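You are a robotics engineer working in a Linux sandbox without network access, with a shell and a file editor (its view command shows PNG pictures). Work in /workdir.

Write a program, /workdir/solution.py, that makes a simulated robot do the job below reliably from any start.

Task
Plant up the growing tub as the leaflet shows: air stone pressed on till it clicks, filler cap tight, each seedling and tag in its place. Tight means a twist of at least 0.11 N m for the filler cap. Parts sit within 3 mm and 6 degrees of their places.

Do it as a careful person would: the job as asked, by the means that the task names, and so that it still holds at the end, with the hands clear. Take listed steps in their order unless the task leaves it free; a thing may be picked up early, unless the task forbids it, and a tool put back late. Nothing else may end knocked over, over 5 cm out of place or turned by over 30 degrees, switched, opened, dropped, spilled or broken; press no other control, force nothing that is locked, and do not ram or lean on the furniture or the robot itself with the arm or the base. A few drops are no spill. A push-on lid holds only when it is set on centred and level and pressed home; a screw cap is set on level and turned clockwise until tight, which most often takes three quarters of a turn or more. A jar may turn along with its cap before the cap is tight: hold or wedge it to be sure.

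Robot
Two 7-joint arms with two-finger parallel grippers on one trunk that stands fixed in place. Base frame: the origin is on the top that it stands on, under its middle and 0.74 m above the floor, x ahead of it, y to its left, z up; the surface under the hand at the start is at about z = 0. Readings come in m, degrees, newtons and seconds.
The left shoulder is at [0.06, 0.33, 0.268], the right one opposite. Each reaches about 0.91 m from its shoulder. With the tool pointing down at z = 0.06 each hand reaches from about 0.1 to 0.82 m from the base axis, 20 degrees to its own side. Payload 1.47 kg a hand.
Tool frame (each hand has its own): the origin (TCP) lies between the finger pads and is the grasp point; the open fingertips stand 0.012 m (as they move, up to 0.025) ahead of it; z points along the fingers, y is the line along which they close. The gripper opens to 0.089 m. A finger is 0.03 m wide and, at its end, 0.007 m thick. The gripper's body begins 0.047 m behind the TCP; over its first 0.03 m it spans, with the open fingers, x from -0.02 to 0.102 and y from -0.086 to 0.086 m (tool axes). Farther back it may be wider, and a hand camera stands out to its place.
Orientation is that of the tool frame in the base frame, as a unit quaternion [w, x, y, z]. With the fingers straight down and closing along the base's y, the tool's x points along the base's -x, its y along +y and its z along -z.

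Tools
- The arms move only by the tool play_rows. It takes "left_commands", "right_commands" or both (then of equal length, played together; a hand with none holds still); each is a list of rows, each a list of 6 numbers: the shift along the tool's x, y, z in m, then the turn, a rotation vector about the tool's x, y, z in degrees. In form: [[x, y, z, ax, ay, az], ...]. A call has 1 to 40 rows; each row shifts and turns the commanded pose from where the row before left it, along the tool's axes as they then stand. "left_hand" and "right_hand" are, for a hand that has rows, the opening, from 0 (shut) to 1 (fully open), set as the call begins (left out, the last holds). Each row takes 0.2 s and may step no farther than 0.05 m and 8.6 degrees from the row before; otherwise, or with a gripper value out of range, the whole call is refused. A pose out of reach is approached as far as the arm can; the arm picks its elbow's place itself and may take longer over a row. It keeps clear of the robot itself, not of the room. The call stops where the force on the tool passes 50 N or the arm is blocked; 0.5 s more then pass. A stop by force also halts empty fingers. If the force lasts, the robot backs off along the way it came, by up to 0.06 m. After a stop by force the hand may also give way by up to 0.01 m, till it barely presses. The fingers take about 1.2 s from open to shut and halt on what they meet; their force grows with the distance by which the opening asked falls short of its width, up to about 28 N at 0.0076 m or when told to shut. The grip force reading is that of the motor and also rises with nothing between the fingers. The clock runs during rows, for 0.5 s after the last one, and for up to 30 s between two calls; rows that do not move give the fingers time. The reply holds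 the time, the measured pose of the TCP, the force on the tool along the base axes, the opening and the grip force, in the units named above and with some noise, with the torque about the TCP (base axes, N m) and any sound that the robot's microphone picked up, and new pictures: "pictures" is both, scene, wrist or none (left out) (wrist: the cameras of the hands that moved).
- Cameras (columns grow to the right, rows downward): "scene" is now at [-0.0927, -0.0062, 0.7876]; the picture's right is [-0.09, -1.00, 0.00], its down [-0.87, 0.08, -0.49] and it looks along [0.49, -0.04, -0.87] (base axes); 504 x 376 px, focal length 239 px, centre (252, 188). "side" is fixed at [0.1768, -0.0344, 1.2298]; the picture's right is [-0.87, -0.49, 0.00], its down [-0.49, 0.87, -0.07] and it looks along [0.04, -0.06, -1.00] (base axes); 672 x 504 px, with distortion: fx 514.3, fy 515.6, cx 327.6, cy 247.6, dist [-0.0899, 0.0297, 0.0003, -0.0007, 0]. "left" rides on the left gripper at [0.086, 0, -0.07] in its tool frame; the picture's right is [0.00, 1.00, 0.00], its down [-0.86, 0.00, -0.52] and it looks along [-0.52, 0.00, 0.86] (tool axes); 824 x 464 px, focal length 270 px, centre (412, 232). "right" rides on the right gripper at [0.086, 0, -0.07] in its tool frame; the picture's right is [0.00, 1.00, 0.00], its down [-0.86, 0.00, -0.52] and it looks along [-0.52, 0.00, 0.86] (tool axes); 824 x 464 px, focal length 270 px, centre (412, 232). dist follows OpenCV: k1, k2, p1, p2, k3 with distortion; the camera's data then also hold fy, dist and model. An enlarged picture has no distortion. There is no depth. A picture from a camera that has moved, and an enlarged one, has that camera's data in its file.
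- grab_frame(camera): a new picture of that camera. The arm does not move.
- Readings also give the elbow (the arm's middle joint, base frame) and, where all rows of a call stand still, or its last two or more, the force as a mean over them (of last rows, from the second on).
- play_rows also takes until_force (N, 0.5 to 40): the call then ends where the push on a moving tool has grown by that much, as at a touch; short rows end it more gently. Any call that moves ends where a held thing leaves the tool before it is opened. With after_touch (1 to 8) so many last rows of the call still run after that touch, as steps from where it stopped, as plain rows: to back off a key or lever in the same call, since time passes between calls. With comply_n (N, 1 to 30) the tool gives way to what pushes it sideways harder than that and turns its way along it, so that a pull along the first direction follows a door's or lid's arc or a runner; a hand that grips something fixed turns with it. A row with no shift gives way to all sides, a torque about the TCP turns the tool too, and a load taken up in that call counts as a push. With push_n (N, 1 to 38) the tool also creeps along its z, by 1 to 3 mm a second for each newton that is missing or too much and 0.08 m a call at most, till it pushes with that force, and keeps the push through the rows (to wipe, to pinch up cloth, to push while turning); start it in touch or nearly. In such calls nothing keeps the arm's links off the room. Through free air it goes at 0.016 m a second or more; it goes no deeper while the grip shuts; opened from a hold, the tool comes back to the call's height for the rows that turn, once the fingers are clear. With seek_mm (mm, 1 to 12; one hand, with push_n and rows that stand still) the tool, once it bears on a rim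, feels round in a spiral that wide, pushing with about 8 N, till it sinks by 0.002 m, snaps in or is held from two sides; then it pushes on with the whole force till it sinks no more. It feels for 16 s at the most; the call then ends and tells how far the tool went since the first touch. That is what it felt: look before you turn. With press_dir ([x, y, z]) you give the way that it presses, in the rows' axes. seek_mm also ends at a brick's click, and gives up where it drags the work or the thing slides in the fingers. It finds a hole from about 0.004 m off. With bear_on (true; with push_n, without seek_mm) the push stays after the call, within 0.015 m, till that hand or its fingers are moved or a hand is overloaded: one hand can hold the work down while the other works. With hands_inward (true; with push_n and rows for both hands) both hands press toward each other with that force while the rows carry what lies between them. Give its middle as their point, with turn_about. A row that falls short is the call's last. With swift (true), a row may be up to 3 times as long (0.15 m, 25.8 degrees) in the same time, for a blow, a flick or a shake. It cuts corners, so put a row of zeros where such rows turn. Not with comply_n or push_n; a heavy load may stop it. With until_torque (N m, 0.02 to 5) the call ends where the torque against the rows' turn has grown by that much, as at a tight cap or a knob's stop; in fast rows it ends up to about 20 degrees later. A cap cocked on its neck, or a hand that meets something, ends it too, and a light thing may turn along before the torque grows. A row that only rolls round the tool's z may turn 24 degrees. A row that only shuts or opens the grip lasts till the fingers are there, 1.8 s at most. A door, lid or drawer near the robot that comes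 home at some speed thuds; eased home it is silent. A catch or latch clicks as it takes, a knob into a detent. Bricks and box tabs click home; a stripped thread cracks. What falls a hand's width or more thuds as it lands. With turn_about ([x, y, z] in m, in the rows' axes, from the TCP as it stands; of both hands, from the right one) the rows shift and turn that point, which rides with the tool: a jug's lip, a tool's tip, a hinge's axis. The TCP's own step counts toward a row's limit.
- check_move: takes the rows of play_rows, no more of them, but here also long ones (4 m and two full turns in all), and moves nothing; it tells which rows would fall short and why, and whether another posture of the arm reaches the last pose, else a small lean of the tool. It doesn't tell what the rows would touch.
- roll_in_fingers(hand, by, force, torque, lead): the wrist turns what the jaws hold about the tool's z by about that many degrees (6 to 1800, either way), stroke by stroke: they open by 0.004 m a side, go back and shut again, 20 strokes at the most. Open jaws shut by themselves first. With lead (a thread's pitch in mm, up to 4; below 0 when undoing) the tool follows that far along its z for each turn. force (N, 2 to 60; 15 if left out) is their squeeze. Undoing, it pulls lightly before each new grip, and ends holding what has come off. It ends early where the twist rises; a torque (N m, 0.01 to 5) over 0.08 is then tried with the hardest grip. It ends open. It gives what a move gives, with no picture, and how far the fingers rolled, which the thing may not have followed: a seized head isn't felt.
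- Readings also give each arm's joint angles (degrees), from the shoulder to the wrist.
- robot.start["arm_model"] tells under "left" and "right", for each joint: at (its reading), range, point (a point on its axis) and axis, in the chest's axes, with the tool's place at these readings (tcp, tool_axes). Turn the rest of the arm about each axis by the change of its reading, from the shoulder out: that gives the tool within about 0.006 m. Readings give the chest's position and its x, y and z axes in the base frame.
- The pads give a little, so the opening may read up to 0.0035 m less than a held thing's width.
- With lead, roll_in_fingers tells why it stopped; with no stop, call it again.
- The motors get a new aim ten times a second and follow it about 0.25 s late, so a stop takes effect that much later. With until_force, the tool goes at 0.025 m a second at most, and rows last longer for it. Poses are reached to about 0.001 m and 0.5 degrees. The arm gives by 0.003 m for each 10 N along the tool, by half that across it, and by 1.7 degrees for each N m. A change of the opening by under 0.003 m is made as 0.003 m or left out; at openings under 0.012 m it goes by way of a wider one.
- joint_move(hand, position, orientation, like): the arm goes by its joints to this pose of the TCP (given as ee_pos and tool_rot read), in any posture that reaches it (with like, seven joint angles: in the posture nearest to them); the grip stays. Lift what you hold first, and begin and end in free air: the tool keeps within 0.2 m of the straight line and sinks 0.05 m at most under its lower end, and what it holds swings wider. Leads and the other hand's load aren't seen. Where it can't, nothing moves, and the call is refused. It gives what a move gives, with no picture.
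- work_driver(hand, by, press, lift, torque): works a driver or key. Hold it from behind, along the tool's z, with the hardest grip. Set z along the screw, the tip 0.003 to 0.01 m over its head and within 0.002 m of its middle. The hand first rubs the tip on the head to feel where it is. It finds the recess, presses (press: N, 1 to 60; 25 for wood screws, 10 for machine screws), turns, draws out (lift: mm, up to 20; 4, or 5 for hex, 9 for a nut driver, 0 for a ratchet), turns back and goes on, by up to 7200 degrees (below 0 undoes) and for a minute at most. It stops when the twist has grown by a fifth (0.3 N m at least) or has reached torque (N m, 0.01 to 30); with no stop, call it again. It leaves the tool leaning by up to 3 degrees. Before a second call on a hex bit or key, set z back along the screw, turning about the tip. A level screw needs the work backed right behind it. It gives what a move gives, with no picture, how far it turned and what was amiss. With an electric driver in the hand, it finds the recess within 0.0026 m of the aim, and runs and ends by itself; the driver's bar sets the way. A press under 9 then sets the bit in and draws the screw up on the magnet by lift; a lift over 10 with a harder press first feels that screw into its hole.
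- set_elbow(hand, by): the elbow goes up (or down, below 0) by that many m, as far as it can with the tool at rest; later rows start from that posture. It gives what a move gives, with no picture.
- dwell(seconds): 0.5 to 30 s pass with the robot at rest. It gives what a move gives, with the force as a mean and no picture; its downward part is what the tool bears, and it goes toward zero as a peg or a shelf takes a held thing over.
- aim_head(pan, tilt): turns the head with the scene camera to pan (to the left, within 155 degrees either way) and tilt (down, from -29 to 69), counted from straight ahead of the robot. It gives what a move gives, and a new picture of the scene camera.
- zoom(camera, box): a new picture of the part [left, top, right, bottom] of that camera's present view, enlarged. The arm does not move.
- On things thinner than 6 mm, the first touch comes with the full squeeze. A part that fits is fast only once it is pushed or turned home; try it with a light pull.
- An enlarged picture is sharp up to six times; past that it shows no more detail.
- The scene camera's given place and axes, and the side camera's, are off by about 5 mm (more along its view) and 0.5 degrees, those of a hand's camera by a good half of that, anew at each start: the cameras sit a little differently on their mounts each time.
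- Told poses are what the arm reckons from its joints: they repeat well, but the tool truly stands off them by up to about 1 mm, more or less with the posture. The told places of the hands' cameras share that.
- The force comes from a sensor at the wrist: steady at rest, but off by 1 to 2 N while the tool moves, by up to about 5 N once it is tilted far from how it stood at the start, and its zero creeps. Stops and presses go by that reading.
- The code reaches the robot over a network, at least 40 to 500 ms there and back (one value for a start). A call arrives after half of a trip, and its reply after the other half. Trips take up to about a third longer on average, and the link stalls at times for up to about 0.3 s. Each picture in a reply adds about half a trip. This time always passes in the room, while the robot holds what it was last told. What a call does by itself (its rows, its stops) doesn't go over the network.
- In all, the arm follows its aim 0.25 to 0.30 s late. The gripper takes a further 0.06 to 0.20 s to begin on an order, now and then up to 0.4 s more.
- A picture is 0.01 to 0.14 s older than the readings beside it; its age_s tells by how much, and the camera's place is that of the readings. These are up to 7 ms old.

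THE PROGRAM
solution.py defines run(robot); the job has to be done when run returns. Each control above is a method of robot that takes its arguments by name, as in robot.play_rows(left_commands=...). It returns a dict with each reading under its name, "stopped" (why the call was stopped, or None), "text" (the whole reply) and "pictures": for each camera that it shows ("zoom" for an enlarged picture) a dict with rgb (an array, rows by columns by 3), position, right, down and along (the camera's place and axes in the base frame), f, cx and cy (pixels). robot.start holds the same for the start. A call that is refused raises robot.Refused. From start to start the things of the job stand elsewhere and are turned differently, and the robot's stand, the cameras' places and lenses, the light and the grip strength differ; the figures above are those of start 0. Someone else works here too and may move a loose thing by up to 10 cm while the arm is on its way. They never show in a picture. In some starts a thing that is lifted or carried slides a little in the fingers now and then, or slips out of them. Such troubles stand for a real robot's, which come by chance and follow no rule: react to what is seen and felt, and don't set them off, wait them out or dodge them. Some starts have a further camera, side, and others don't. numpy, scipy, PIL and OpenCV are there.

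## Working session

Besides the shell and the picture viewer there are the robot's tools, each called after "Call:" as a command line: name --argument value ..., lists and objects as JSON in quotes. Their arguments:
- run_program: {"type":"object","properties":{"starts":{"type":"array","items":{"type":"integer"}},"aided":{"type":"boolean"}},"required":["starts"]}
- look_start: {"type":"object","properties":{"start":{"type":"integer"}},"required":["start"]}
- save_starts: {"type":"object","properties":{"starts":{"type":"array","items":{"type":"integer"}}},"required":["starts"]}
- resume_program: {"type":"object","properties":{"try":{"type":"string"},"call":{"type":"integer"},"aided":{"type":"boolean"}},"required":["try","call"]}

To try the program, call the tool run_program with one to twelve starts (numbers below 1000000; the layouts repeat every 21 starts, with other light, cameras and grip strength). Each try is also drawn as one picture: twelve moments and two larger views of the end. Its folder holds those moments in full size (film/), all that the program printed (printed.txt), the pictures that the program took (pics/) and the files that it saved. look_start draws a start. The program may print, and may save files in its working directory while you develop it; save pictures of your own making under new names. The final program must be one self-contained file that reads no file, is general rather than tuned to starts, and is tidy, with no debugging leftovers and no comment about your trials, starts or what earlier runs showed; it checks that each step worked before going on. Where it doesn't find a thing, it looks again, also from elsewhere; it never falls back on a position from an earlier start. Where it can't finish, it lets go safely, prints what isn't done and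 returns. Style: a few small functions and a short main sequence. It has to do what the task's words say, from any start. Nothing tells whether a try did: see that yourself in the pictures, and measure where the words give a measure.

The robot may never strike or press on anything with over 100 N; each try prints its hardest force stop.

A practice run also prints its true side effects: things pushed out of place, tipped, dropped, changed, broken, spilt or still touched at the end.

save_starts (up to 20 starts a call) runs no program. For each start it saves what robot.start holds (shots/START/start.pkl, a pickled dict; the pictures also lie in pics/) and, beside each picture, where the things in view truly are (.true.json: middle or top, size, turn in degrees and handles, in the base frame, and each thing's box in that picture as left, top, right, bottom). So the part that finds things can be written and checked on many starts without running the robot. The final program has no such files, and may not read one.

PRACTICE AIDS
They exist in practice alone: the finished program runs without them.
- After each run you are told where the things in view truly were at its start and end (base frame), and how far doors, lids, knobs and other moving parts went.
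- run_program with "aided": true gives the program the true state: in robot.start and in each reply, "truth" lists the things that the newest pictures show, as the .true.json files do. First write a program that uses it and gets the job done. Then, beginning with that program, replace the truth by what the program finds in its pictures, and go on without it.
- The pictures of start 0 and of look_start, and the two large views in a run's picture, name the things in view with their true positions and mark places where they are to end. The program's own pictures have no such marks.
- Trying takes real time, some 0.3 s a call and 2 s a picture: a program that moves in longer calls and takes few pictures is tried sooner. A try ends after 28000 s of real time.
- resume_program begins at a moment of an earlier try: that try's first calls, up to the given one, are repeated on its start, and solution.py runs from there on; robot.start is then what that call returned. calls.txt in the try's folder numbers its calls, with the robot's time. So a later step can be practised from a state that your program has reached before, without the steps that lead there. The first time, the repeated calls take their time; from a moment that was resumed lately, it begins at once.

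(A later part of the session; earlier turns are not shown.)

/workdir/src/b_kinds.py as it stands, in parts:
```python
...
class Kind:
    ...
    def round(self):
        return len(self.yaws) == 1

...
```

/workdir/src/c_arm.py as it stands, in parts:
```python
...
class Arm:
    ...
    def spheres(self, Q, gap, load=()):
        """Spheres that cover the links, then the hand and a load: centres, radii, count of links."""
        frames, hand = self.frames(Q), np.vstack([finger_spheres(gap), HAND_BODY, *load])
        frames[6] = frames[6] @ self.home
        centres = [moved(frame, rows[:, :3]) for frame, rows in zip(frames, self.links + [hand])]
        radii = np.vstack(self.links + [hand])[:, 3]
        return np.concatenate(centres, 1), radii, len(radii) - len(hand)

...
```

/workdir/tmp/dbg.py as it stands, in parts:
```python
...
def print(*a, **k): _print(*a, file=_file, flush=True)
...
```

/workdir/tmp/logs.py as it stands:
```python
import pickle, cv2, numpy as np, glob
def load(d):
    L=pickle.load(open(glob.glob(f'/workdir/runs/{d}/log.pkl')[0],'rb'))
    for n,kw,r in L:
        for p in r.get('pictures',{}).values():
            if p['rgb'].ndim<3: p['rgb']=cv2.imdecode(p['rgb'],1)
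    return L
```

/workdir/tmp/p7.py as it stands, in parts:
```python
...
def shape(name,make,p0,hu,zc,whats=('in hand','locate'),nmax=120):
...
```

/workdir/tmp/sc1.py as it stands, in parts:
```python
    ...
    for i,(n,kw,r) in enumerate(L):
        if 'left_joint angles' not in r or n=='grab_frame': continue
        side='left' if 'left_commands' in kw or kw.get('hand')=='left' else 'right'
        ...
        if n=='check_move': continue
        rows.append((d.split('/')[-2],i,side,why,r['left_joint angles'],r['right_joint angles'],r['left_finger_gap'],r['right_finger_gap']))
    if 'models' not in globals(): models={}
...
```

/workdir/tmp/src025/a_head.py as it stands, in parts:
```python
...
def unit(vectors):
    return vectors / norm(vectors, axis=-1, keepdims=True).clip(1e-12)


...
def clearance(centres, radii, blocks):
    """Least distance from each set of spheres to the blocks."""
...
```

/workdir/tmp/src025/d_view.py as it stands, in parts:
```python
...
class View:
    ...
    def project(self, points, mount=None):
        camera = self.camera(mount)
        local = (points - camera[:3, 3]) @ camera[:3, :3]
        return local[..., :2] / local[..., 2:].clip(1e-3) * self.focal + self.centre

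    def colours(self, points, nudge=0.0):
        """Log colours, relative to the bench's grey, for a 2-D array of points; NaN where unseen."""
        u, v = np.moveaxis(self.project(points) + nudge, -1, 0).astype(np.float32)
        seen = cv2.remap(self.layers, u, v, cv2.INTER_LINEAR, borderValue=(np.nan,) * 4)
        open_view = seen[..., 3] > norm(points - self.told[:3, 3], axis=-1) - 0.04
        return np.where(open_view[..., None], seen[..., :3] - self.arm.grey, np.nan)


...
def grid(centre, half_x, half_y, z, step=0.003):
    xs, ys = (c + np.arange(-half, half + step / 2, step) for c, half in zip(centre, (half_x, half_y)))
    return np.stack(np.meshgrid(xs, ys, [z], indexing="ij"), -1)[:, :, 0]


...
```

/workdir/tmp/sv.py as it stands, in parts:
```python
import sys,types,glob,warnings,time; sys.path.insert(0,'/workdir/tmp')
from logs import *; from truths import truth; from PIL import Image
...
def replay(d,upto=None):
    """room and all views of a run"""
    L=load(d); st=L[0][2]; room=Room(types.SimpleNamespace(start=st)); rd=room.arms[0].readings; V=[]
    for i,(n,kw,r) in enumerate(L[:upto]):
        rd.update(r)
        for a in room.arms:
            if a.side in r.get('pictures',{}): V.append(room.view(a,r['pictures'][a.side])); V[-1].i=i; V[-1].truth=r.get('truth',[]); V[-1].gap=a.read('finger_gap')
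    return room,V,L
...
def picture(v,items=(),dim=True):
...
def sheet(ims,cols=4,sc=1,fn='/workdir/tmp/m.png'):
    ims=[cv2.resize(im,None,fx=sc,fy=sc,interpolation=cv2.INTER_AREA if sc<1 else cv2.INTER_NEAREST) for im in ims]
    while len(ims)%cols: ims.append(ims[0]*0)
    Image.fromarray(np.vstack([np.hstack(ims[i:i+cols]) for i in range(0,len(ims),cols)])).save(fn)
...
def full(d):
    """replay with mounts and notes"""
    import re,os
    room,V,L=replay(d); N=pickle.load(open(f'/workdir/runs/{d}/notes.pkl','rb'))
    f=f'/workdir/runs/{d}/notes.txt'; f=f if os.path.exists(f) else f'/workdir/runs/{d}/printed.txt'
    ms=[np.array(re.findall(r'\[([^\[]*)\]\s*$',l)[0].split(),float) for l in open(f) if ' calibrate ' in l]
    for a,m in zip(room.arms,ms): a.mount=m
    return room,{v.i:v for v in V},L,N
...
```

```bash
cd /workdir; ls runs | tr '\n' ' '; echo; for d in runs/01[5-9]* runs/02[0-6]*; do f=$d/notes.txt; [ -f $f ] || f=$d/printed.txt; if grep -q "slipped out\|left the tool" $f 2>/dev/null; then echo "== $d"; grep -n "slipped out\|left the tool" $f | head -3 | cut -c1-140; grep -A14 "slipped out" $f | grep "identify" | head -3 | cut -c1-140; fi; done
```

```text
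003_start0 004_start0 005_start5 006_start0 007_start0 008_start0 009_start0 010_start0 011_start0 011_start1 011_start10 011_start11 011_start2 011_start3 011_start4 011_start5 011_start6 011_start7 011_start8 011_start9 012_start12 012_start13 012_start14 012_start15 012_start16 012_start17 012_start18 012_start19 012_start20 012_start5 012_start8 013_start0 013_start11 013_start13 013_start2 014_start13 015_start13 016_start4 018_start0 018_start11 018_start13 018_start2 018_start4 018_start6 019_start2 020_start6 021_start21 021_start22 021_start23 021_start24 021_start25 021_start26 021_start27 021_start28 021_start29 021_start30 021_start31 021_start32 022_start33 022_start34 022_start35 022_start36 022_start37 022_start38 022_start39 022_start40 022_start41 022_start42 023_start43 023_start44 023_start45 023_start46 023_start47 023_start48 023_start49 023_start50 023_start51 023_start52 024_start52 025_start53 025_start54 025_start55 025_start56 025_start57 025_start58 025_start59 025_start60 025_start61 025_start62 025_start73 026_start54 026_start57 026_start60 027_start55 027_start63 027_start64 027_start65 027_start66 027_start67 027_start68 027_start69 027_start70 027_start71 027_start72 027_start94 
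== runs/018_start0
7:     [79] t=158.8 joint_move the held thing left the tool; the commanded p ['heard: thud']
== runs/021_start21
7:     [78] t=164.7 play_rows the held thing left the tool; the commanded p ['heard: thud']
8:   deliver: something slipped out of the left hand
184:     [461] t=1021.0 play_rows the held thing left the tool; the commanded p ['heard: thud']
== runs/021_start28
54:     [200] t=479.3 joint_move the held thing left the tool; the commanded p ['heard: thud']
55:   deliver: something slipped out of the right hand
160:     [420] t=897.1 play_rows the held thing left the tool; the commanded p []
== runs/022_start34
8:     [84] t=168.9 play_rows the held thing left the tool; the commanded p ['heard: thud']
9:   deliver: something slipped out of the left hand
== runs/022_start36
18:     [125] t=276.9 play_rows the held thing left the tool; the commanded p []
19:SETBACK something slipped out of the right hand
== runs/023_start43
96:     [291] t=629.7 play_rows the held thing left the tool; the commanded p []
97:SETBACK something slipped out of the right hand
113:     [371] t=781.3 joint_move the held thing left the tool; the commanded p []
[335] identify green seedling d=[  0.4  -0.5 -30.4] 0.8/0.0 ERR=[-0.7  0.2  0. ] tilt 0 1.04 6 
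[413] identify purple seedling d=[  24.2    4.2 -179. ] 34.3/86.0 ERR=[-1.  -0.4 -0.1] tilt 86 0.99 6 
[458] identify purple seedling d=[ 0.6 -0.9 -1. ] -0.1/86.0 ERR=[-1.5  0.1 -0.1] tilt 86 0.96 6 
== runs/023_start44
65:     [224] t=504.5 joint_move the held thing left the tool; the commanded p ['heard: thud']
66:SETBACK something slipped out of the left hand
143:     [549] t=1161.6 play_rows the held thing left the tool; the commanded p []
[265] identify net pot d=[  5.7  50.1 -91.2] -106.8/180.0 ERR=[-0.2  0.7 26.8] tilt 0 0.79 6 
[310] identify net pot d=[ 44.8 -79.7 -18.2] 155.2/0.0 ERR=[-0.4  0.3  0. ] tilt 0 0.97 6 
== runs/023_start47
72:     [278] t=586.4 joint_move the held thing left the tool; the commanded p ['heard: thud']
73:SETBACK something slipped out of the right hand
[320] identify net pot d=[ -15.4  -10.3 -199.2] -21.5/0.0 ERR=[-0.9 -0.6  0. ] tilt 0 1.0 6 
== runs/025_start59
143:     [431] t=851.3 play_rows the held thing left the tool; the commanded p []
144:SETBACK something slipped out of the right hand
[473] identify orange tag d=[ -0.8   1.4 -30.5] -0.7/0.0 ERR=[-1.   0.5  0. ] tilt 0 yaw 0.2 0.82 6 tag holder
== runs/025_start60
15:     [101] t=191.2 play_rows the held thing left the tool; the commanded p []
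16:SETBACK something slipped out of the left hand
[144] identify air stone d=[   1.9   -0.4 -109.6] -44.1/0.0 ERR=[-0.5 -0.5  0. ] tilt 0 0.98 6 
== runs/026_start54
126:     [379] t=679.6 joint_move the held thing left the tool; the commanded p []
== runs/026_start57
48:     [203] t=383.2 play_rows the held thing left the tool; the commanded p []
49:SETBACK something slipped out of the right hand
[245] identify orange tag d=[ -0.8   3.1 -30.2] 0.1/0.0 ERR=[-0.6  0.5  0. ] tilt 0 yaw -0.4 0.81 6 tag holder
```

```bash
cd /workdir; grep -n "" runs/027_start94/notes.txt | sed -n '30,140p' | cut -c1-200; cat runs/027_start94/printed.txt | tail -20 | cut -c1-400
```

```text
30:[213] CARRY filler cap left 0.0 -> 0.0 lean 70.0 70.0 -3.68 13.0
31:[217] locate filler cap d=[-1.6  0.9  0. ] -0.1/0.0 ERR=[-0.4  1.1  0. ] tilt 0 [1.]
32:[220] locate filler cap d=[-0.  -0.3  0. ] 1.1/0.0 ERR=[-0.5  0.9  0. ] tilt 0 [1.     0.9639]
33:[227] in hand filler cap d=[-0.6  0.5 -0.8] 0.0/0.2 ERR=[-0.8 -0.  -0.9] tilt 0 [0.9036]
34:[230] in hand filler cap d=[-1.   0.3 -1. ] 0.0/0.2 ERR=[-0.9  0.3 -1.3] tilt 0 [0.9036]
35:     [232] t=535.4 play_rows the force on the tool changed by as much as w []
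36:[232] short filler cap d=[-0.  -0.7 -0.9] -0.1/0.2
37:[236] check filler cap d=[ 0.7 -1.1  0. ] -0.0/1.5 ERR=[-0.5 -0.9  0. ] tilt 0 1.0
38:[236] CARRY filler cap left 0.0 -> 0.0 lean 0.0 0.0 11.35 26.0
39:[240] locate filler cap d=[0.9 0.4 0. ] 0.2/0.0 ERR=[-0.1  0.4  0. ] tilt 0 [1.]
40:[243] locate filler cap d=[0.1 0.1 0. ] 0.2/0.0 ERR=[-0.   0.4  0. ] tilt 0 [1. 1.]
41:     [250] t=573.5 play_rows None ['heard: thud']
42:DROP filler cap moving [0.43  0.206 0.251]
43:SETBACK the filler cap is not in the fingers
44:[294] identify filler cap d=[   7.3   10.9 -221.6] -105.2/0.0 ERR=[-0.7  0.5  0. ] tilt 0 0.99 6 
45:[294] CARRY filler cap right 0.0 -> 0.0 lean 0.0 0.0 11.24 26.0
46:[299] locate filler cap d=[ 0.6 -0.2  0. ] -1.0/0.0 ERR=[-0.1  0.3  0. ] tilt 0 [1.]
47:[302] locate filler cap d=[0.  0.2 0. ] 1.6/0.0 ERR=[-0.1  0.6  0. ] tilt 0 [1. 1.]
48:[309] locate lid d=[0.2 0.3 0. ] -0.1/0.0 ERR=[0.3 0.6 0. ] tilt 0 yaw 0.2 [0.9912]
49:[309] in hand filler cap d=[ 0.3 -0.3 -1. ] -0.0/0.1 ERR=[ 1.1  0.8 -0.9] tilt 0 [0.9639]
50:[312] locate lid d=[-0.3 -0.2  0. ] 0.0/0.0 ERR=[0.  0.4 0. ] tilt 0 yaw 0.2 [0.9912 0.9724]
51:[312] in hand filler cap d=[ 0.3 -0.2  0.1] -0.0/0.3 ERR=[ 0.2  0.6 -0.5] tilt 1 [0.988]
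52:     [314] t=714.5 play_rows the force on the tool changed by as much as w []
53:[314] short filler cap d=[-0.6  0.8 13.4] -0.3/0.1
54:[315] short filler cap d=[-0.3  0.9  6.1] -0.3/0.0
55:     [316] t=778.9 roll_in_fingers the twist at the wrist rose to the torque ask []
56:[316] rolled 708.0 130.6
57:[318] CARRY net pot right 0.0 -> 0.0 lean 12.0 12.0 7.04 26.0
58:[323] locate net pot d=[-2.2 -0.8  0. ] 0.3/0.0 ERR=[ 0.7 -0.   0. ] tilt 0 [0.9123]
59:[326] locate net pot d=[0. 0. 0.] 0.1/0.0 ERR=[79.7 43.   0. ] tilt 0 [0.9298 0.0351]
60:SETBACK the net pot is not where it was
61:     [351] t=854.3 joint_move the arm was blocked (upper arm on something o []
62:SETBACK the right arm was stopped on its way
63:     [372] t=898.0 joint_move the arm was blocked (upper arm on something o []
64:SETBACK the right arm was stopped on its way
65:[407] identify net pot d=[-78.8 -42.3  -0. ] -1.8/0.0 ERR=[0.8 0.7 0. ] tilt 0 0.92 4 
66:[407] CARRY net pot right 0.0 -> 0.0 lean 12.0 12.0 10.31 26.0
67:[411] locate net pot d=[-0.7 -1.6  0. ] 0.4/0.0 ERR=[ 0.6 -0.4  0. ] tilt 0 [1.]
68:[414] locate net pot d=[ 0.  -0.1  0. ] 0.1/0.0 ERR=[ 0.6 -0.5  0. ] tilt 0 [1.     0.9825]
69:DROP net pot low [ 0.256 -0.219  0.134]
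70:SETBACK the net pot is not in the fingers
71:[464] identify net pot d=[ 80.8  -9.3 -44.8] 179.8/180.0 ERR=[0.6 0.2 0.8] tilt 180 0.98 6 
72:GAVE UP the net pot could not be put in its place
73:SETBACK no arm can take the net pot to its place
74:[504] identify net pot d=[ 0.1 -0.1  0. ] -0.2/180.0 ERR=[0.7 0.1 0.8] tilt 180 0.97 6 
75:SETBACK no arm can take the net pot to its place
76:[545] identify net pot d=[-0.  -0.1  0. ] 0.7/180.0 ERR=[0.7 0.1 0.8] tilt 180 0.97 6 
77:SETBACK no arm can take the net pot to its place
78:[586] identify net pot d=[0.1 0.  0. ] -0.7/180.0 ERR=[0.8 0.1 0.8] tilt 180 0.96 6 
79:SETBACK no arm can take the net pot to its place
80:GAVE UP the net pot could not be put in its place
81:[587] CARRY net pot right 0.0 -> 0.0 lean 0.0 0.0 14.12 26.0
82:[591] locate net pot d=[ 0.3 -0.6  0. ] -0.0/0.0 ERR=[1.5 0.8 0. ] tilt 0 [1.]
83:[594] locate net pot d=[-0.  -0.2  0. ] -0.6/0.0 ERR=[1.5 0.6 0. ] tilt 0 [1.    0.918]
84:[601] locate lid d=[ 0.3 -0.2  0. ] -0.0/0.0 ERR=[ 0.5 -0.4  0. ] tilt 0 yaw 0.3 [0.9607]
85:[601] in hand net pot d=[ 0.1 -1.5 -0.9] -0.0/0.1 ERR=[ 0.   0.3 -0.5] tilt 0 [0.8209]
86:[604] locate lid d=[-0.2  0.3  0. ] -0.0/0.0 ERR=[ 0.4 -0.1  0. ] tilt 0 yaw 0.3 [0.9749 0.9205]
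87:[604] in hand net pot d=[ 0.1 -0.5 -0.6] 0.0/0.1 ERR=[ 1.   0.5 -1. ] tilt 0 [0.7761]
88:     [606] t=1493.9 play_rows the force on the tool changed by as much as w []
89:[606] short net pot d=[-0.2  0.8 -0.6] 0.3/0.0
90:[610] check net pot d=[-0.1  0.1  0.2] 0.2/1.7 ERR=[ 0.4 -0.1  0.2] tilt 0 1.0
91:[610] CARRY net pot right 0.0 -> 0.0 lean 12.0 12.0 11.54 26.0
92:SETBACK there is no free way for the right arm
93:SETBACK there is no free way for the right arm
94:SETBACK there is no free way for the right arm
95:SETBACK there is no free way for the right arm
96:     [695] t=1678.7 joint_move the arm was blocked; the commanded pose is no []
97:SETBACK the right arm was stopped on its way
98:GAVE UP the net pot could not be put in its place
99:[696] CARRY purple seedling left 0.0 -> 0.0 lean 0.0 0.0 14.38 26.0
100:SETBACK there is no free way for the right arm
101:SETBACK there is no free way for the right arm
102:SETBACK there is no free way for the right arm
103:     [697] t=1710.3 joint_move the arm was blocked (upper arm on something o []
104:SETBACK the right arm was stopped on its way
105:SETBACK there is no free way for the right arm
106:[739] identify purple seedling d=[-0.3 -1.3  0. ] 0.7/0.0 ERR=[ 0.3 -0.3  0. ] tilt 0 1.0 6 
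107:[760] identify net pot d=[0. 0. 0.] 150.0/0.0 ERR=[-0.2 -0.7 -0. ] tilt 0 1.0 6 lid
108:[760] CARRY purple seedling left 0.0 -> 0.0 lean 0.0 0.0 14.37 26.0
109:[765] locate purple seedling d=[-0.4 -0.1  0. ] -0.9/0.0 ERR=[-0.1 -0.4  0. ] tilt 0 [0.8315]
110:[768] locate purple seedling d=[-0.2  0.1  0. ] -0.0/0.0 ERR=[-0.3 -0.2  0. ] tilt 0 [0.7978 0.8539]
111:     [775] t=1899.6 play_rows None ['heard: thud']
112:DROP purple seedling way [ 0.361 -0.109  0.278]
113:SETBACK the purple seedling is not in the fingers
114:[817] identify green seedling d=[-4.5 -6.8 14.2] -147.8/86.0 ERR=[ 1.3  0.4 -0.1] tilt 86 1.03 6 
115:[838] identify purple seedling d=[ -64.    28.7 -206.8] -12.9/86.0 ERR=[29.2 -4.4 -0.1] tilt 86 0.59 6 
116:[860] identify purple seedling d=[ -15.1   21.6 -206.8] 169.1/86.0 ERR=[ 1.3  0.5 -0.1] tilt 86 0.84 6 
117:[881] identify purple seedling d=[ -39.9   97.8 -154.9] 167.6/0.0 ERR=[14.5 68.6 88. ] tilt 86 0.47 6 lid
118:[903] identify purple seedling d=[ -62.5   86.  -132. ] 24.4/80.0 ERR=[24.5 77.2 78.7] tilt 86 0.34 6 
119:[925] identify purple seedling d=[ -97.7   44.1 -204.6] 49.9/85.7 ERR=[-6.1  3.6  2.2] tilt 86 0.41 6 
120:[946] identify purple seedling d=[-110.2  -62.6 -202. ] -138.6/103.3 ERR=[-23.6 -71.6  -7.1] tilt 86 0.52 6 
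121:[967] identify purple seedling d=[ -14.4   20.9 -206.8] 169.3/86.0 ERR=[ 2.  -0.2 -0.1] tilt 86 0.94 6 
122:[988] identify net pot d=[0. 0. 0.] 0.0/0.0 ERR=[-0.2 -0.8 -0. ] tilt 0 1.0 6 lid
123:SETBACK no arm can take the purple seedling to its place
124:GAVE UP the net pot could not be put in its place
calls 991 t None real 3777
```

```bash
cd /workdir; cat > tmp/s1.py <<'E'
import sys; sys.path.insert(0,'/workdir/tmp')
from sv import *
np.set_printoptions(linewidth=200,suppress=True,precision=3)
L=load('027_start94')
for i in list(range(344,354))+list(range(366,374))+[610,694,695,696,697]:
    n,kw,r=L[i]
    if n=='joint_move':
        s=kw['hand']
        print(i,s,'like',np.round(kw['like']),'got',np.round(r[s+'_joint angles']),'elbow',r[s+'_elbow'],'tcp',r[s+'_ee_pos'],str(r['stopped'])[:150])
    else: print(i,n)
room,V,L=replay('027_start94',5); print(room.end, [a.foot[:3,3] for a in room.arms])
E
python3 tmp/s1.py
```

```text
344 left like [ 10. -33.  -0. 120.  -0.  73.  -0.] got [ 10. -33.   0. 120.   0.  73.  -0.] elbow [-0.0533, 0.3501, 0.543] tcp [0.4342, 0.2644, 0.43] None
345 grab_frame
346 left like [-20. -33.  -0. 120.  -0.  73.  -0.] got [-19. -33.  -0. 120.  -0.  73.   0.] elbow [-0.049, 0.292, 0.543] tcp [0.4162, 0.4602, 0.4302] None
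347 grab_frame
348 left like [-50. -33.  -0. 120.  -0.  73.  -0.] got [-49. -33.  -1. 120.  -1.  73.   0.] elbow [-0.0161, 0.2448, 0.543] tcp [0.3044, 0.6205, 0.4299] None
349 grab_frame
350 right like [ 25. -10.   0.  95.   0.  95.   0.] got [ 23. -10.   2.  95.   0.  95.  -0.] elbow [0.061, -0.328, 0.5661] tcp [0.4333, -0.1566, 0.4263] None
351 right like [135. -66. -18. 157. -16.  88. -97.] got [113. -52. -13. 145. -12.  87. -82.] elbow [0.1489, -0.5091, 0.489] tcp [0.0594, -0.0986, 0.2968] stopped (right hand): the arm was blocked (upper arm on something outside); the commanded pose is now the measured one
352 right like [ 48. -35.   0. 125.   0.  90. -82.] got [ 48. -35.   0. 125.   0.  90. -82.] elbow [-0.0229, -0.4221, 0.539] tcp [0.2564, -0.1116, 0.3687] None
353 right like [ 48. -33.   0. 120.   0.  73.   0.] got [ 49. -33.  -1. 120.  -0.  73.   0.] elbow [-0.0139, -0.4171, 0.5429] tcp [0.314, -0.0476, 0.4302] None
366 grab_frame
367 left like [-32. -33.  -0. 120.  -0.  73.  -0.] got [-31. -33.  -0. 120.  -0.  72.   1.] elbow [-0.0392, 0.271, 0.5419] tcp [0.3817, 0.5316, 0.4305] None
368 grab_frame
369 left like [-50. -33.  -0. 120.  -0.  73.  -0.] got [-49. -33.  -1. 120.  -1.  72.   1.] elbow [-0.0162, 0.2441, 0.543] tcp [0.3052, 0.6207, 0.4301] None
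370 grab_frame
371 right like [ 25. -10.   0.  95.   0.  95.   0.] got [ 24. -10.   1.  95.   0.  95.   0.] elbow [0.061, -0.3289, 0.5661] tcp [0.433, -0.1571, 0.4259] None
372 right like [ 146.  -70.  -10.  159.   -9.   91. -127.] got [113. -54.  -6. 144.  -6.  91. -98.] elbow [0.147, -0.518, 0.4822] tcp [0.0175, -0.1259, 0.3108] stopped (right hand): the arm was blocked (upper arm on something outside); the commanded pose is now the measured one
373 right like [ 68. -35.   0. 125.   0.  90. -98.] got [ 67. -35.   0. 125.   0.  90. -98.] elbow [0.012, -0.445, 0.5382] tcp [0.1693, -0.0579, 0.3691] None
610 grab_frame
694 play_rows
695 right like [136. -68. -17. 157. -16.  90.  59.] got [129. -59. -13. 155. -11.  83.  60.] elbow [0.2101, -0.4971, 0.463] tcp [-0.0115, -0.1336, 0.2507] stopped (right hand): the arm was blocked; the commanded pose is now the measured one
696 grab_frame
697 right like [ 48. -35.   0. 125.   0.  90.   0.] got [128. -58. -16. 152. -14.  85.  59.] elbow [0.2088, -0.495, 0.466] tcp [0.007, -0.1207, 0.2639] stopped (right hand): the arm was blocked (upper arm on something outside); the commanded pose is now the measured one
-0.5519999999999996 [array([0.06, 0.33, 0.  ]), array([ 0.06, -0.33,  0.  ])]
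```

View /workdir/runs/027_start94/film.png

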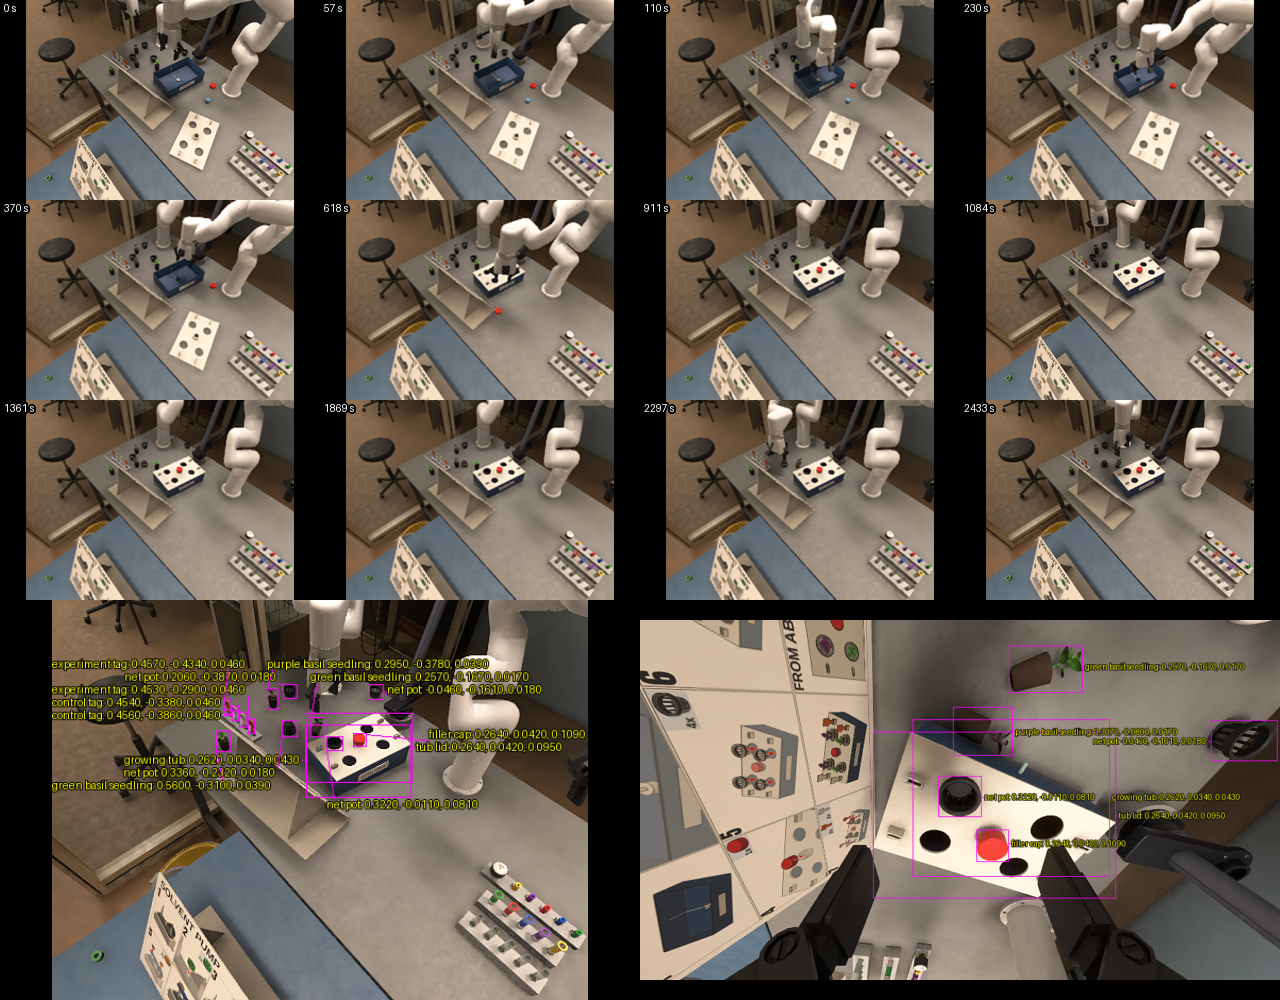

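```bash
cd /workdir; cat > tmp/s1.py <<'E'
import sys; sys.path.insert(0,'/workdir/tmp')
from sv import *
np.set_printoptions(linewidth=200,suppress=True,precision=3)
room,V,L=replay('027_start94',5); a=room.arms[1]; print(room.end)
for i in (351,372,695,697):
    n,kw,r=L[i]; q=np.array(r['right_joint angles'])
    c,rad,links=a.spheres(q[None],.089); c=c[0]
    o=np.argsort(c[:,1]-rad)[:4]
    print(i,q,'margin',clearance(c[None],rad,room.fixtures[:2]),[ (int(k),c[k].round(3).tolist(),rad[k]) for k in o], r['right_contact_force'])
    c,rad,links=a.spheres(np.array(kw['like'])[None],.089); print('   goal margin',clearance(c,rad,room.fixtures[:2]))
print([len(l) for l in a.links]); print(a.points, a.axes, a.zero)
print(L[351][2]['text'][:900])
E
python3 tmp/s1.py; ls runs/027_start94 runs/027_start94/film | head -40; ls shots | head -30 | tr '\n' ' '; grep -h -i "side effect\|pressed on" -r runs/*/result.txt 2>/dev/null | sort | uniq -c | head
```

```text
-0.5519999999999996
351 [112.9 -51.9 -13.4 144.6 -12.1  87.3 -81.6] margin [0.006] [(8, [0.142, -0.525, 0.434], np.float64(0.056)), (7, [0.149, -0.508, 0.489], np.float64(0.058)), (9, [0.213, -0.492, 0.476], np.float64(0.067)), (6, [0.132, -0.5, 0.413], np.float64(0.056))] [0.4, -0.1, -0.2]
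   goal margin [0.027]
372 [113.4 -54.2  -5.6 144.1  -6.2  91.3 -97.5] margin [0.001] [(8, [0.147, -0.53, 0.426], np.float64(0.056)), (7, [0.147, -0.518, 0.482], np.float64(0.058)), (9, [0.211, -0.494, 0.476], np.float64(0.067)), (6, [0.135, -0.504, 0.405], np.float64(0.056))] [0.0, 0.2, -0.2]
   goal margin [0.059]
695 [128.9 -58.9 -13.2 155.3 -11.2  83.   60.3] margin [0.022] [(8, [0.205, -0.509, 0.407], np.float64(0.056)), (7, [0.21, -0.497, 0.463], np.float64(0.058)), (6, [0.186, -0.486, 0.389], np.float64(0.056)), (9, [0.267, -0.462, 0.45], np.float64(0.067))] [0.3, -0.3, 0.0]
   goal margin [0.027]
697 [128.3 -57.9 -16.3 152.2 -13.6  84.6  59. ] margin [0.022] [(8, [0.201, -0.509, 0.411], np.float64(0.056)), (7, [0.209, -0.494, 0.466], np.float64(0.058)), (6, [0.183, -0.486, 0.392], np.float64(0.056)), (9, [0.266, -0.462, 0.45], np.float64(0.067))] [0.2, -0.7, -0.1]
   goal margin [0.082]
[1, 6, 2, 6, 3, 4]
[[ 0.06  -0.33   0.268]
 [ 0.06  -0.33   0.268]
 [-0.071 -0.486  0.478]
 [-0.03  -0.478  0.51 ]
 [ 0.286 -0.336  0.57 ]
 [ 0.286 -0.336  0.57 ]
 [ 0.353 -0.3    0.473]] [[ 0.     0.     1.   ]
 [-0.767  0.642  0.   ]
 [-0.446 -0.534  0.718]
 [-0.438  0.83   0.344]
 [ 0.877  0.478 -0.037]
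 [-0.479  0.878  0.   ]
 [ 0.     0.    -1.   ]] [  50.09  -44.08  -29.68  132.35  -20.16   87.85 -151.42]
t: 854.3
left_ee_pos: [0.305, 0.6213, 0.43]
left_tool_rot: [-0.073, 0.894, 0.414, 0.156]
left_contact_force: [-0.2, -0.2, -0.5]
left_ft_torque: [0.05, -0.04, 0.0]
left_finger_gap: 0.0888
left_grip_force: 0.0
left_joint angles: [-48.7, -32.5, -0.8, 119.9, -0.7, 72.8, 0.4]
left_elbow: [-0.015, 0.2459, 0.543]
right_ee_pos: [0.0594, -0.0986, 0.2968]
right_tool_rot: [0.015, -0.06, 0.998, -0.003]
right_contact_force: [0.4, -0.1, -0.2]
right_ft_torque: [0.02, 0.06, 0.0]
right_finger_gap: 0.0743
right_grip_force: 0.0
right_joint angles: [112.9, -51.9, -13.4, 144.6, -12.1, 87.3, -81.6]
right_elbow: [0.1489, -0.5091, 0.489]
the right upper arm leant on something, up to 75 N
chest position: [-0.0001, 0.0002, 0.2679]
chest axes: [[1.0, 0.0, 0.0], [0.0, 1.0, 0.0], [0.0, 0.0, 1.0]]
hardest press of base, trunk or arm so far: 71 N
stops so far: 1
stopped (right hand): the arm was blocked (upper arm on 
runs/027_start94:
calls.txt
film
film.png
log.pkl
notes.pkl
notes.txt
pics
printed.txt
solution.py
states.pkl

runs/027_start94/film:
00_0s.png
01_57s.png
02_110s.png
03_230s.png
04_370s.png
05_618s.png
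06_911s.png
07_1084s.png
08_1361s.png
09_1869s.png
10_2297s.png
11_2433s.png
0 1 10 11 12 13 14 15 16 17 18 19 2 20 21 22 3 4 42 5 6 7 8 9 
```

```bash
cd /workdir; cat > tmp/s2.py <<'E'
import sys; sys.path.insert(0,'/workdir/tmp')
from sv import *
room,V,L,N=full('027_start94')
vs=[v for v in V.values() if v.arm.side=='right'][:60]
# pick views that see the post
P=np.array([[0.2,-0.6,0.05]])
ims=[]
for v in vs:
    uv=v.project(P)[0]
    if 0<uv[0]<824 and 0<uv[1]<464: print(v.i,uv.round(),v.told[:3,3].round(2)); ims.append(v)
print(len(ims))
sel=ims[:4]
out=[]
for v in sel:
    im=picture(v,dim=False); im=(255*(im/255.)**0.6).astype(np.uint8)
    out.append(im)
sheet(out,2,0.9)
E
python3 tmp/s2.py
```

```text
8 [556. 416.] [ 0.42 -0.08  0.53]
10 [558. 360.] [ 0.49 -0.25  0.53]
12 [521. 297.] [ 0.47 -0.48  0.53]
14 [499. 280.] [ 0.44 -0.55  0.53]
55 [498. 451.] [0.31 0.16 0.32]
131 [546. 443.] [ 0.35 -0.    0.53]
133 [561. 391.] [ 0.46 -0.16  0.53]
135 [549. 333.] [ 0.5  -0.34  0.53]
137 [500. 281.] [ 0.44 -0.55  0.53]
257 [550. 433.] [ 0.38 -0.03  0.53]
259 [561. 378.] [ 0.48 -0.19  0.53]
261 [536. 313.] [ 0.49 -0.42  0.53]
263 [500. 280.] [ 0.44 -0.55  0.53]
309 [501. 443.] [0.3  0.12 0.32]
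333 [557. 416.] [ 0.42 -0.08  0.53]
335 [558. 361.] [ 0.49 -0.25  0.53]
337 [521. 296.] [ 0.47 -0.48  0.53]
339 [500. 280.] [ 0.44 -0.55  0.53]
354 [546. 444.] [ 0.35 -0.    0.53]
356 [561. 390.] [ 0.46 -0.16  0.53]
358 [549. 334.] [ 0.5  -0.34  0.53]
360 [499. 281.] [ 0.44 -0.55  0.53]
377 [551. 433.] [ 0.38 -0.03  0.53]
379 [561. 378.] [ 0.48 -0.19  0.53]
381 [536. 311.] [ 0.49 -0.42  0.53]
383 [499. 281.] [ 0.44 -0.55  0.53]
427 [556. 416.] [ 0.42 -0.08  0.53]
429 [559. 360.] [ 0.49 -0.25  0.53]
431 [521. 296.] [ 0.47 -0.48  0.53]
433 [499. 280.] [ 0.44 -0.55  0.53]
445 [218. 349.] [ 0.27 -0.13  0.32]
452 [680. 297.] [ 0.46 -0.24  0.32]
467 [546. 443.] [ 0.35 -0.01  0.53]
469 [560. 390.] [ 0.46 -0.16  0.53]
34
```

View /workdir/tmp/m.png

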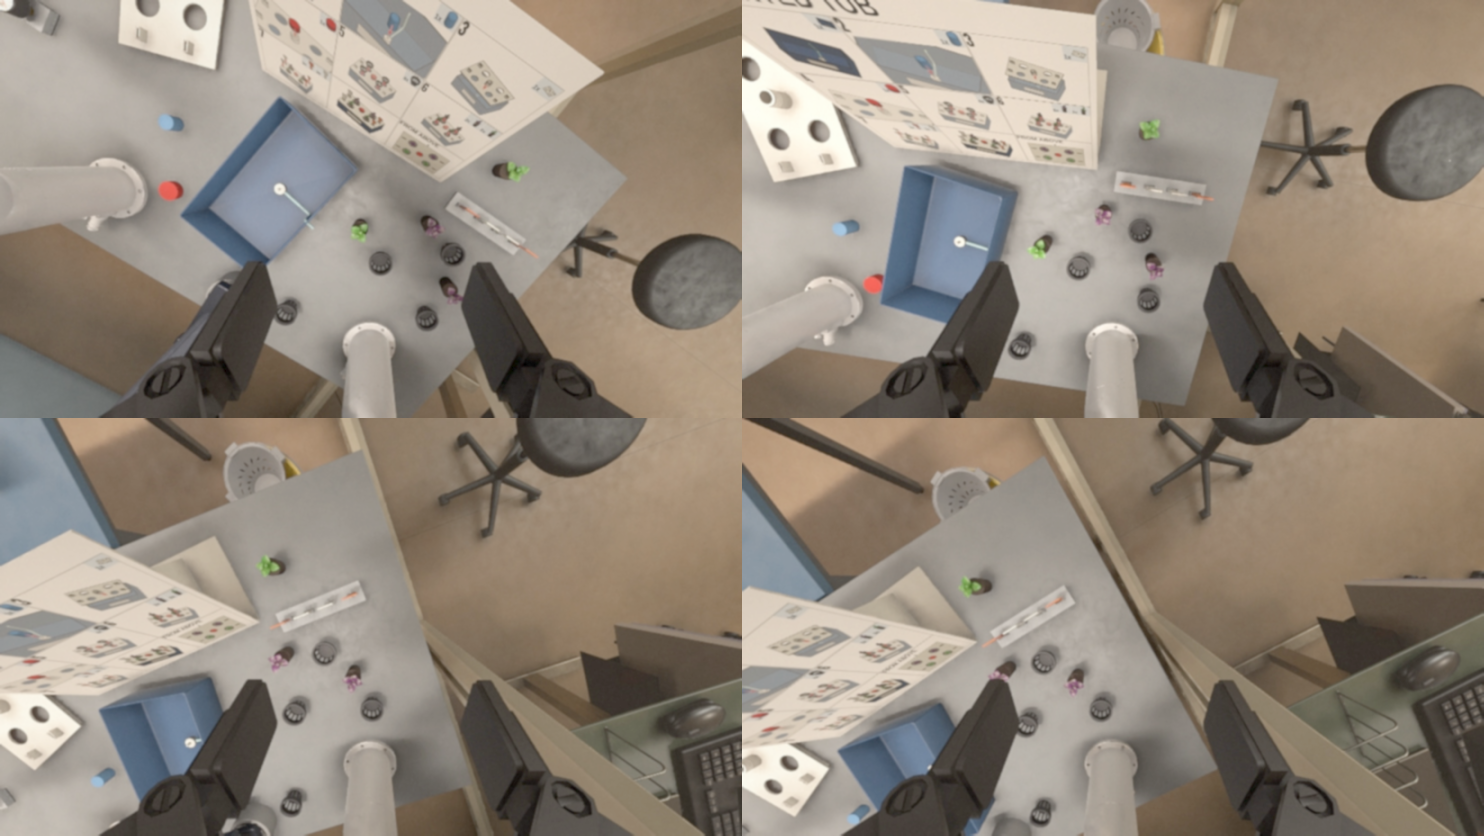

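```bash
cd /workdir; cat > tmp/s2.py <<'E'
import sys; sys.path.insert(0,'/workdir/tmp')
from sv import *
room,V,L,N=full('027_start94')
out=[]
for i in (135,261,12,14):
    v=V[i]
    im=picture(v,dim=False); im=(255*(im/255.)**0.55).astype(np.uint8); im=cv2.resize(im,None,fx=2,fy=2,interpolation=cv2.INTER_CUBIC)
    for (x,y,c) in ((0.27,-.587,(255,0,0)),(0.13,-.587,(0,0,255)),(0.225,-.565,(0,255,0)),(0.175,-.565,(255,255,0))):
        P=np.array([[x,y,z] for z in np.arange(-.7,.6,.05)]); uv=(v.project(P)+.5)*2
        for q in uv:
            if abs(q).max()<3000: cv2.circle(im,tuple(q.astype(int)),2,c,-1)
    out.append(im[400:,800:1550])
sheet(out,2,1)
E
python3 tmp/s2.py
```

```text
(no output)
```

View /workdir/tmp/m.png

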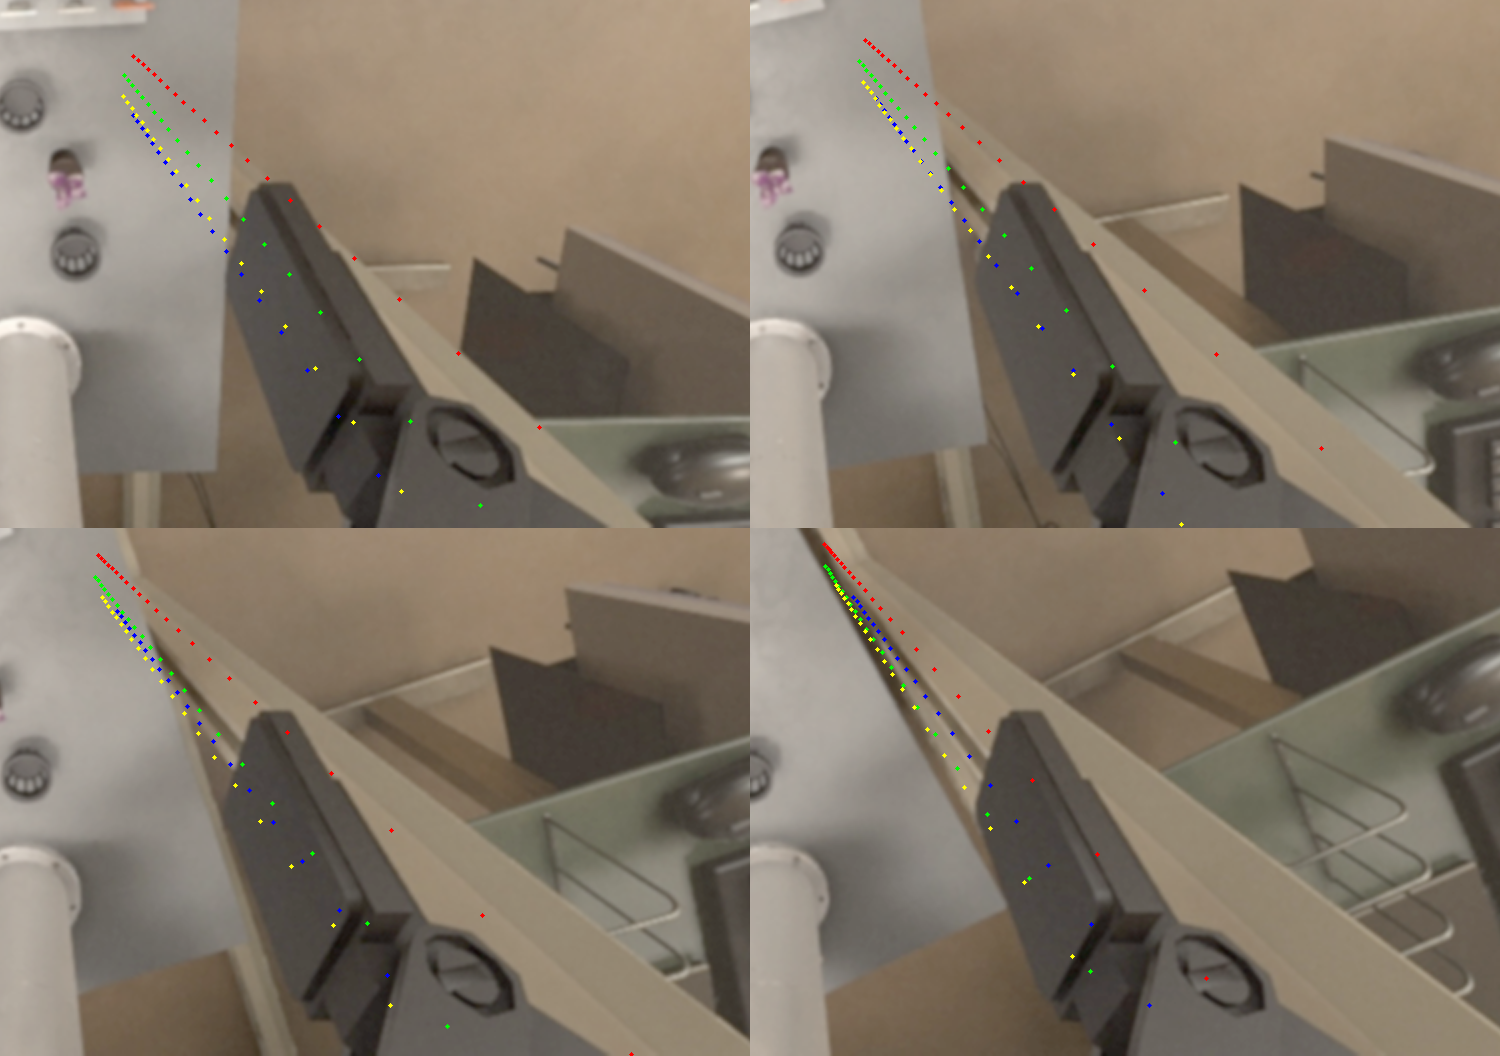

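```bash
cd /workdir; cat > tmp/s3.py <<'E'
import sys; sys.path.insert(0,'/workdir/tmp')
from sv import *
outs=[]
for d in sys.argv[1:]:
    room,V,L,N=full(d)
    vs=[v for v in V.values() if v.arm.side=='right']
    P=grid((0.21,room.end-0.06),0.12,0.12,0,0.001)
    acc=np.zeros(P.shape[:2]); cnt=acc.copy(); seen=[]
    for v in vs:
        c=v.told[:3,3]
        if any(norm(c-s)<0.03 for s in seen): continue
        zs=np.arange(0.02,0.5,0.02)
        dirn=unit((P-c)*[1,1,0]); side=np.cross(dirn,[0,0,1])*0.002
        g=np.array([ (lambda a,b:(a-b).mean(-1))(v.colours(P+side+[0,0,z]),v.colours(P-side+[0,0,z])) for z in zs])
        n=np.isfinite(g).sum(0)
        if (n>=4).mean()<0.3: continue
        seen.append(c)
        e=np.abs(np.nanmedian(g,0)); e[n<4]=0
        acc+=np.clip(np.nan_to_num(e),0,0.08)
    im=(acc/acc.max()*255).astype(np.uint8)[::-1,::-1]
    im=cv2.cvtColor(cv2.resize(im,None,fx=2,fy=2),cv2.COLOR_GRAY2RGB)
    for x in np.arange(0.1,0.33,0.05):
        r=int((0.33-x)*2000); cv2.putText(im,f'{x:.2f}',(0,r),0,0.4,(255,255,0)); cv2.line(im,(0,r),(480,r),(90,0,0))
    for y in (0,-.05,-.1):
        c=int((0.06-y)*2000); cv2.line(im,(c,0),(c,480),(0,90,0)); cv2.putText(im,f'{y}',(c,12),0,0.4,(255,255,0))
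    print(d,room.end,len(seen)); outs.append(im)
sheet(outs,3)
E
python3 tmp/s3.py 027_start94 027_start67 027_start69
```

```text
bash:  9514 Killed                     python3 tmp/s3.py 027_start94 027_start67 027_start69
```

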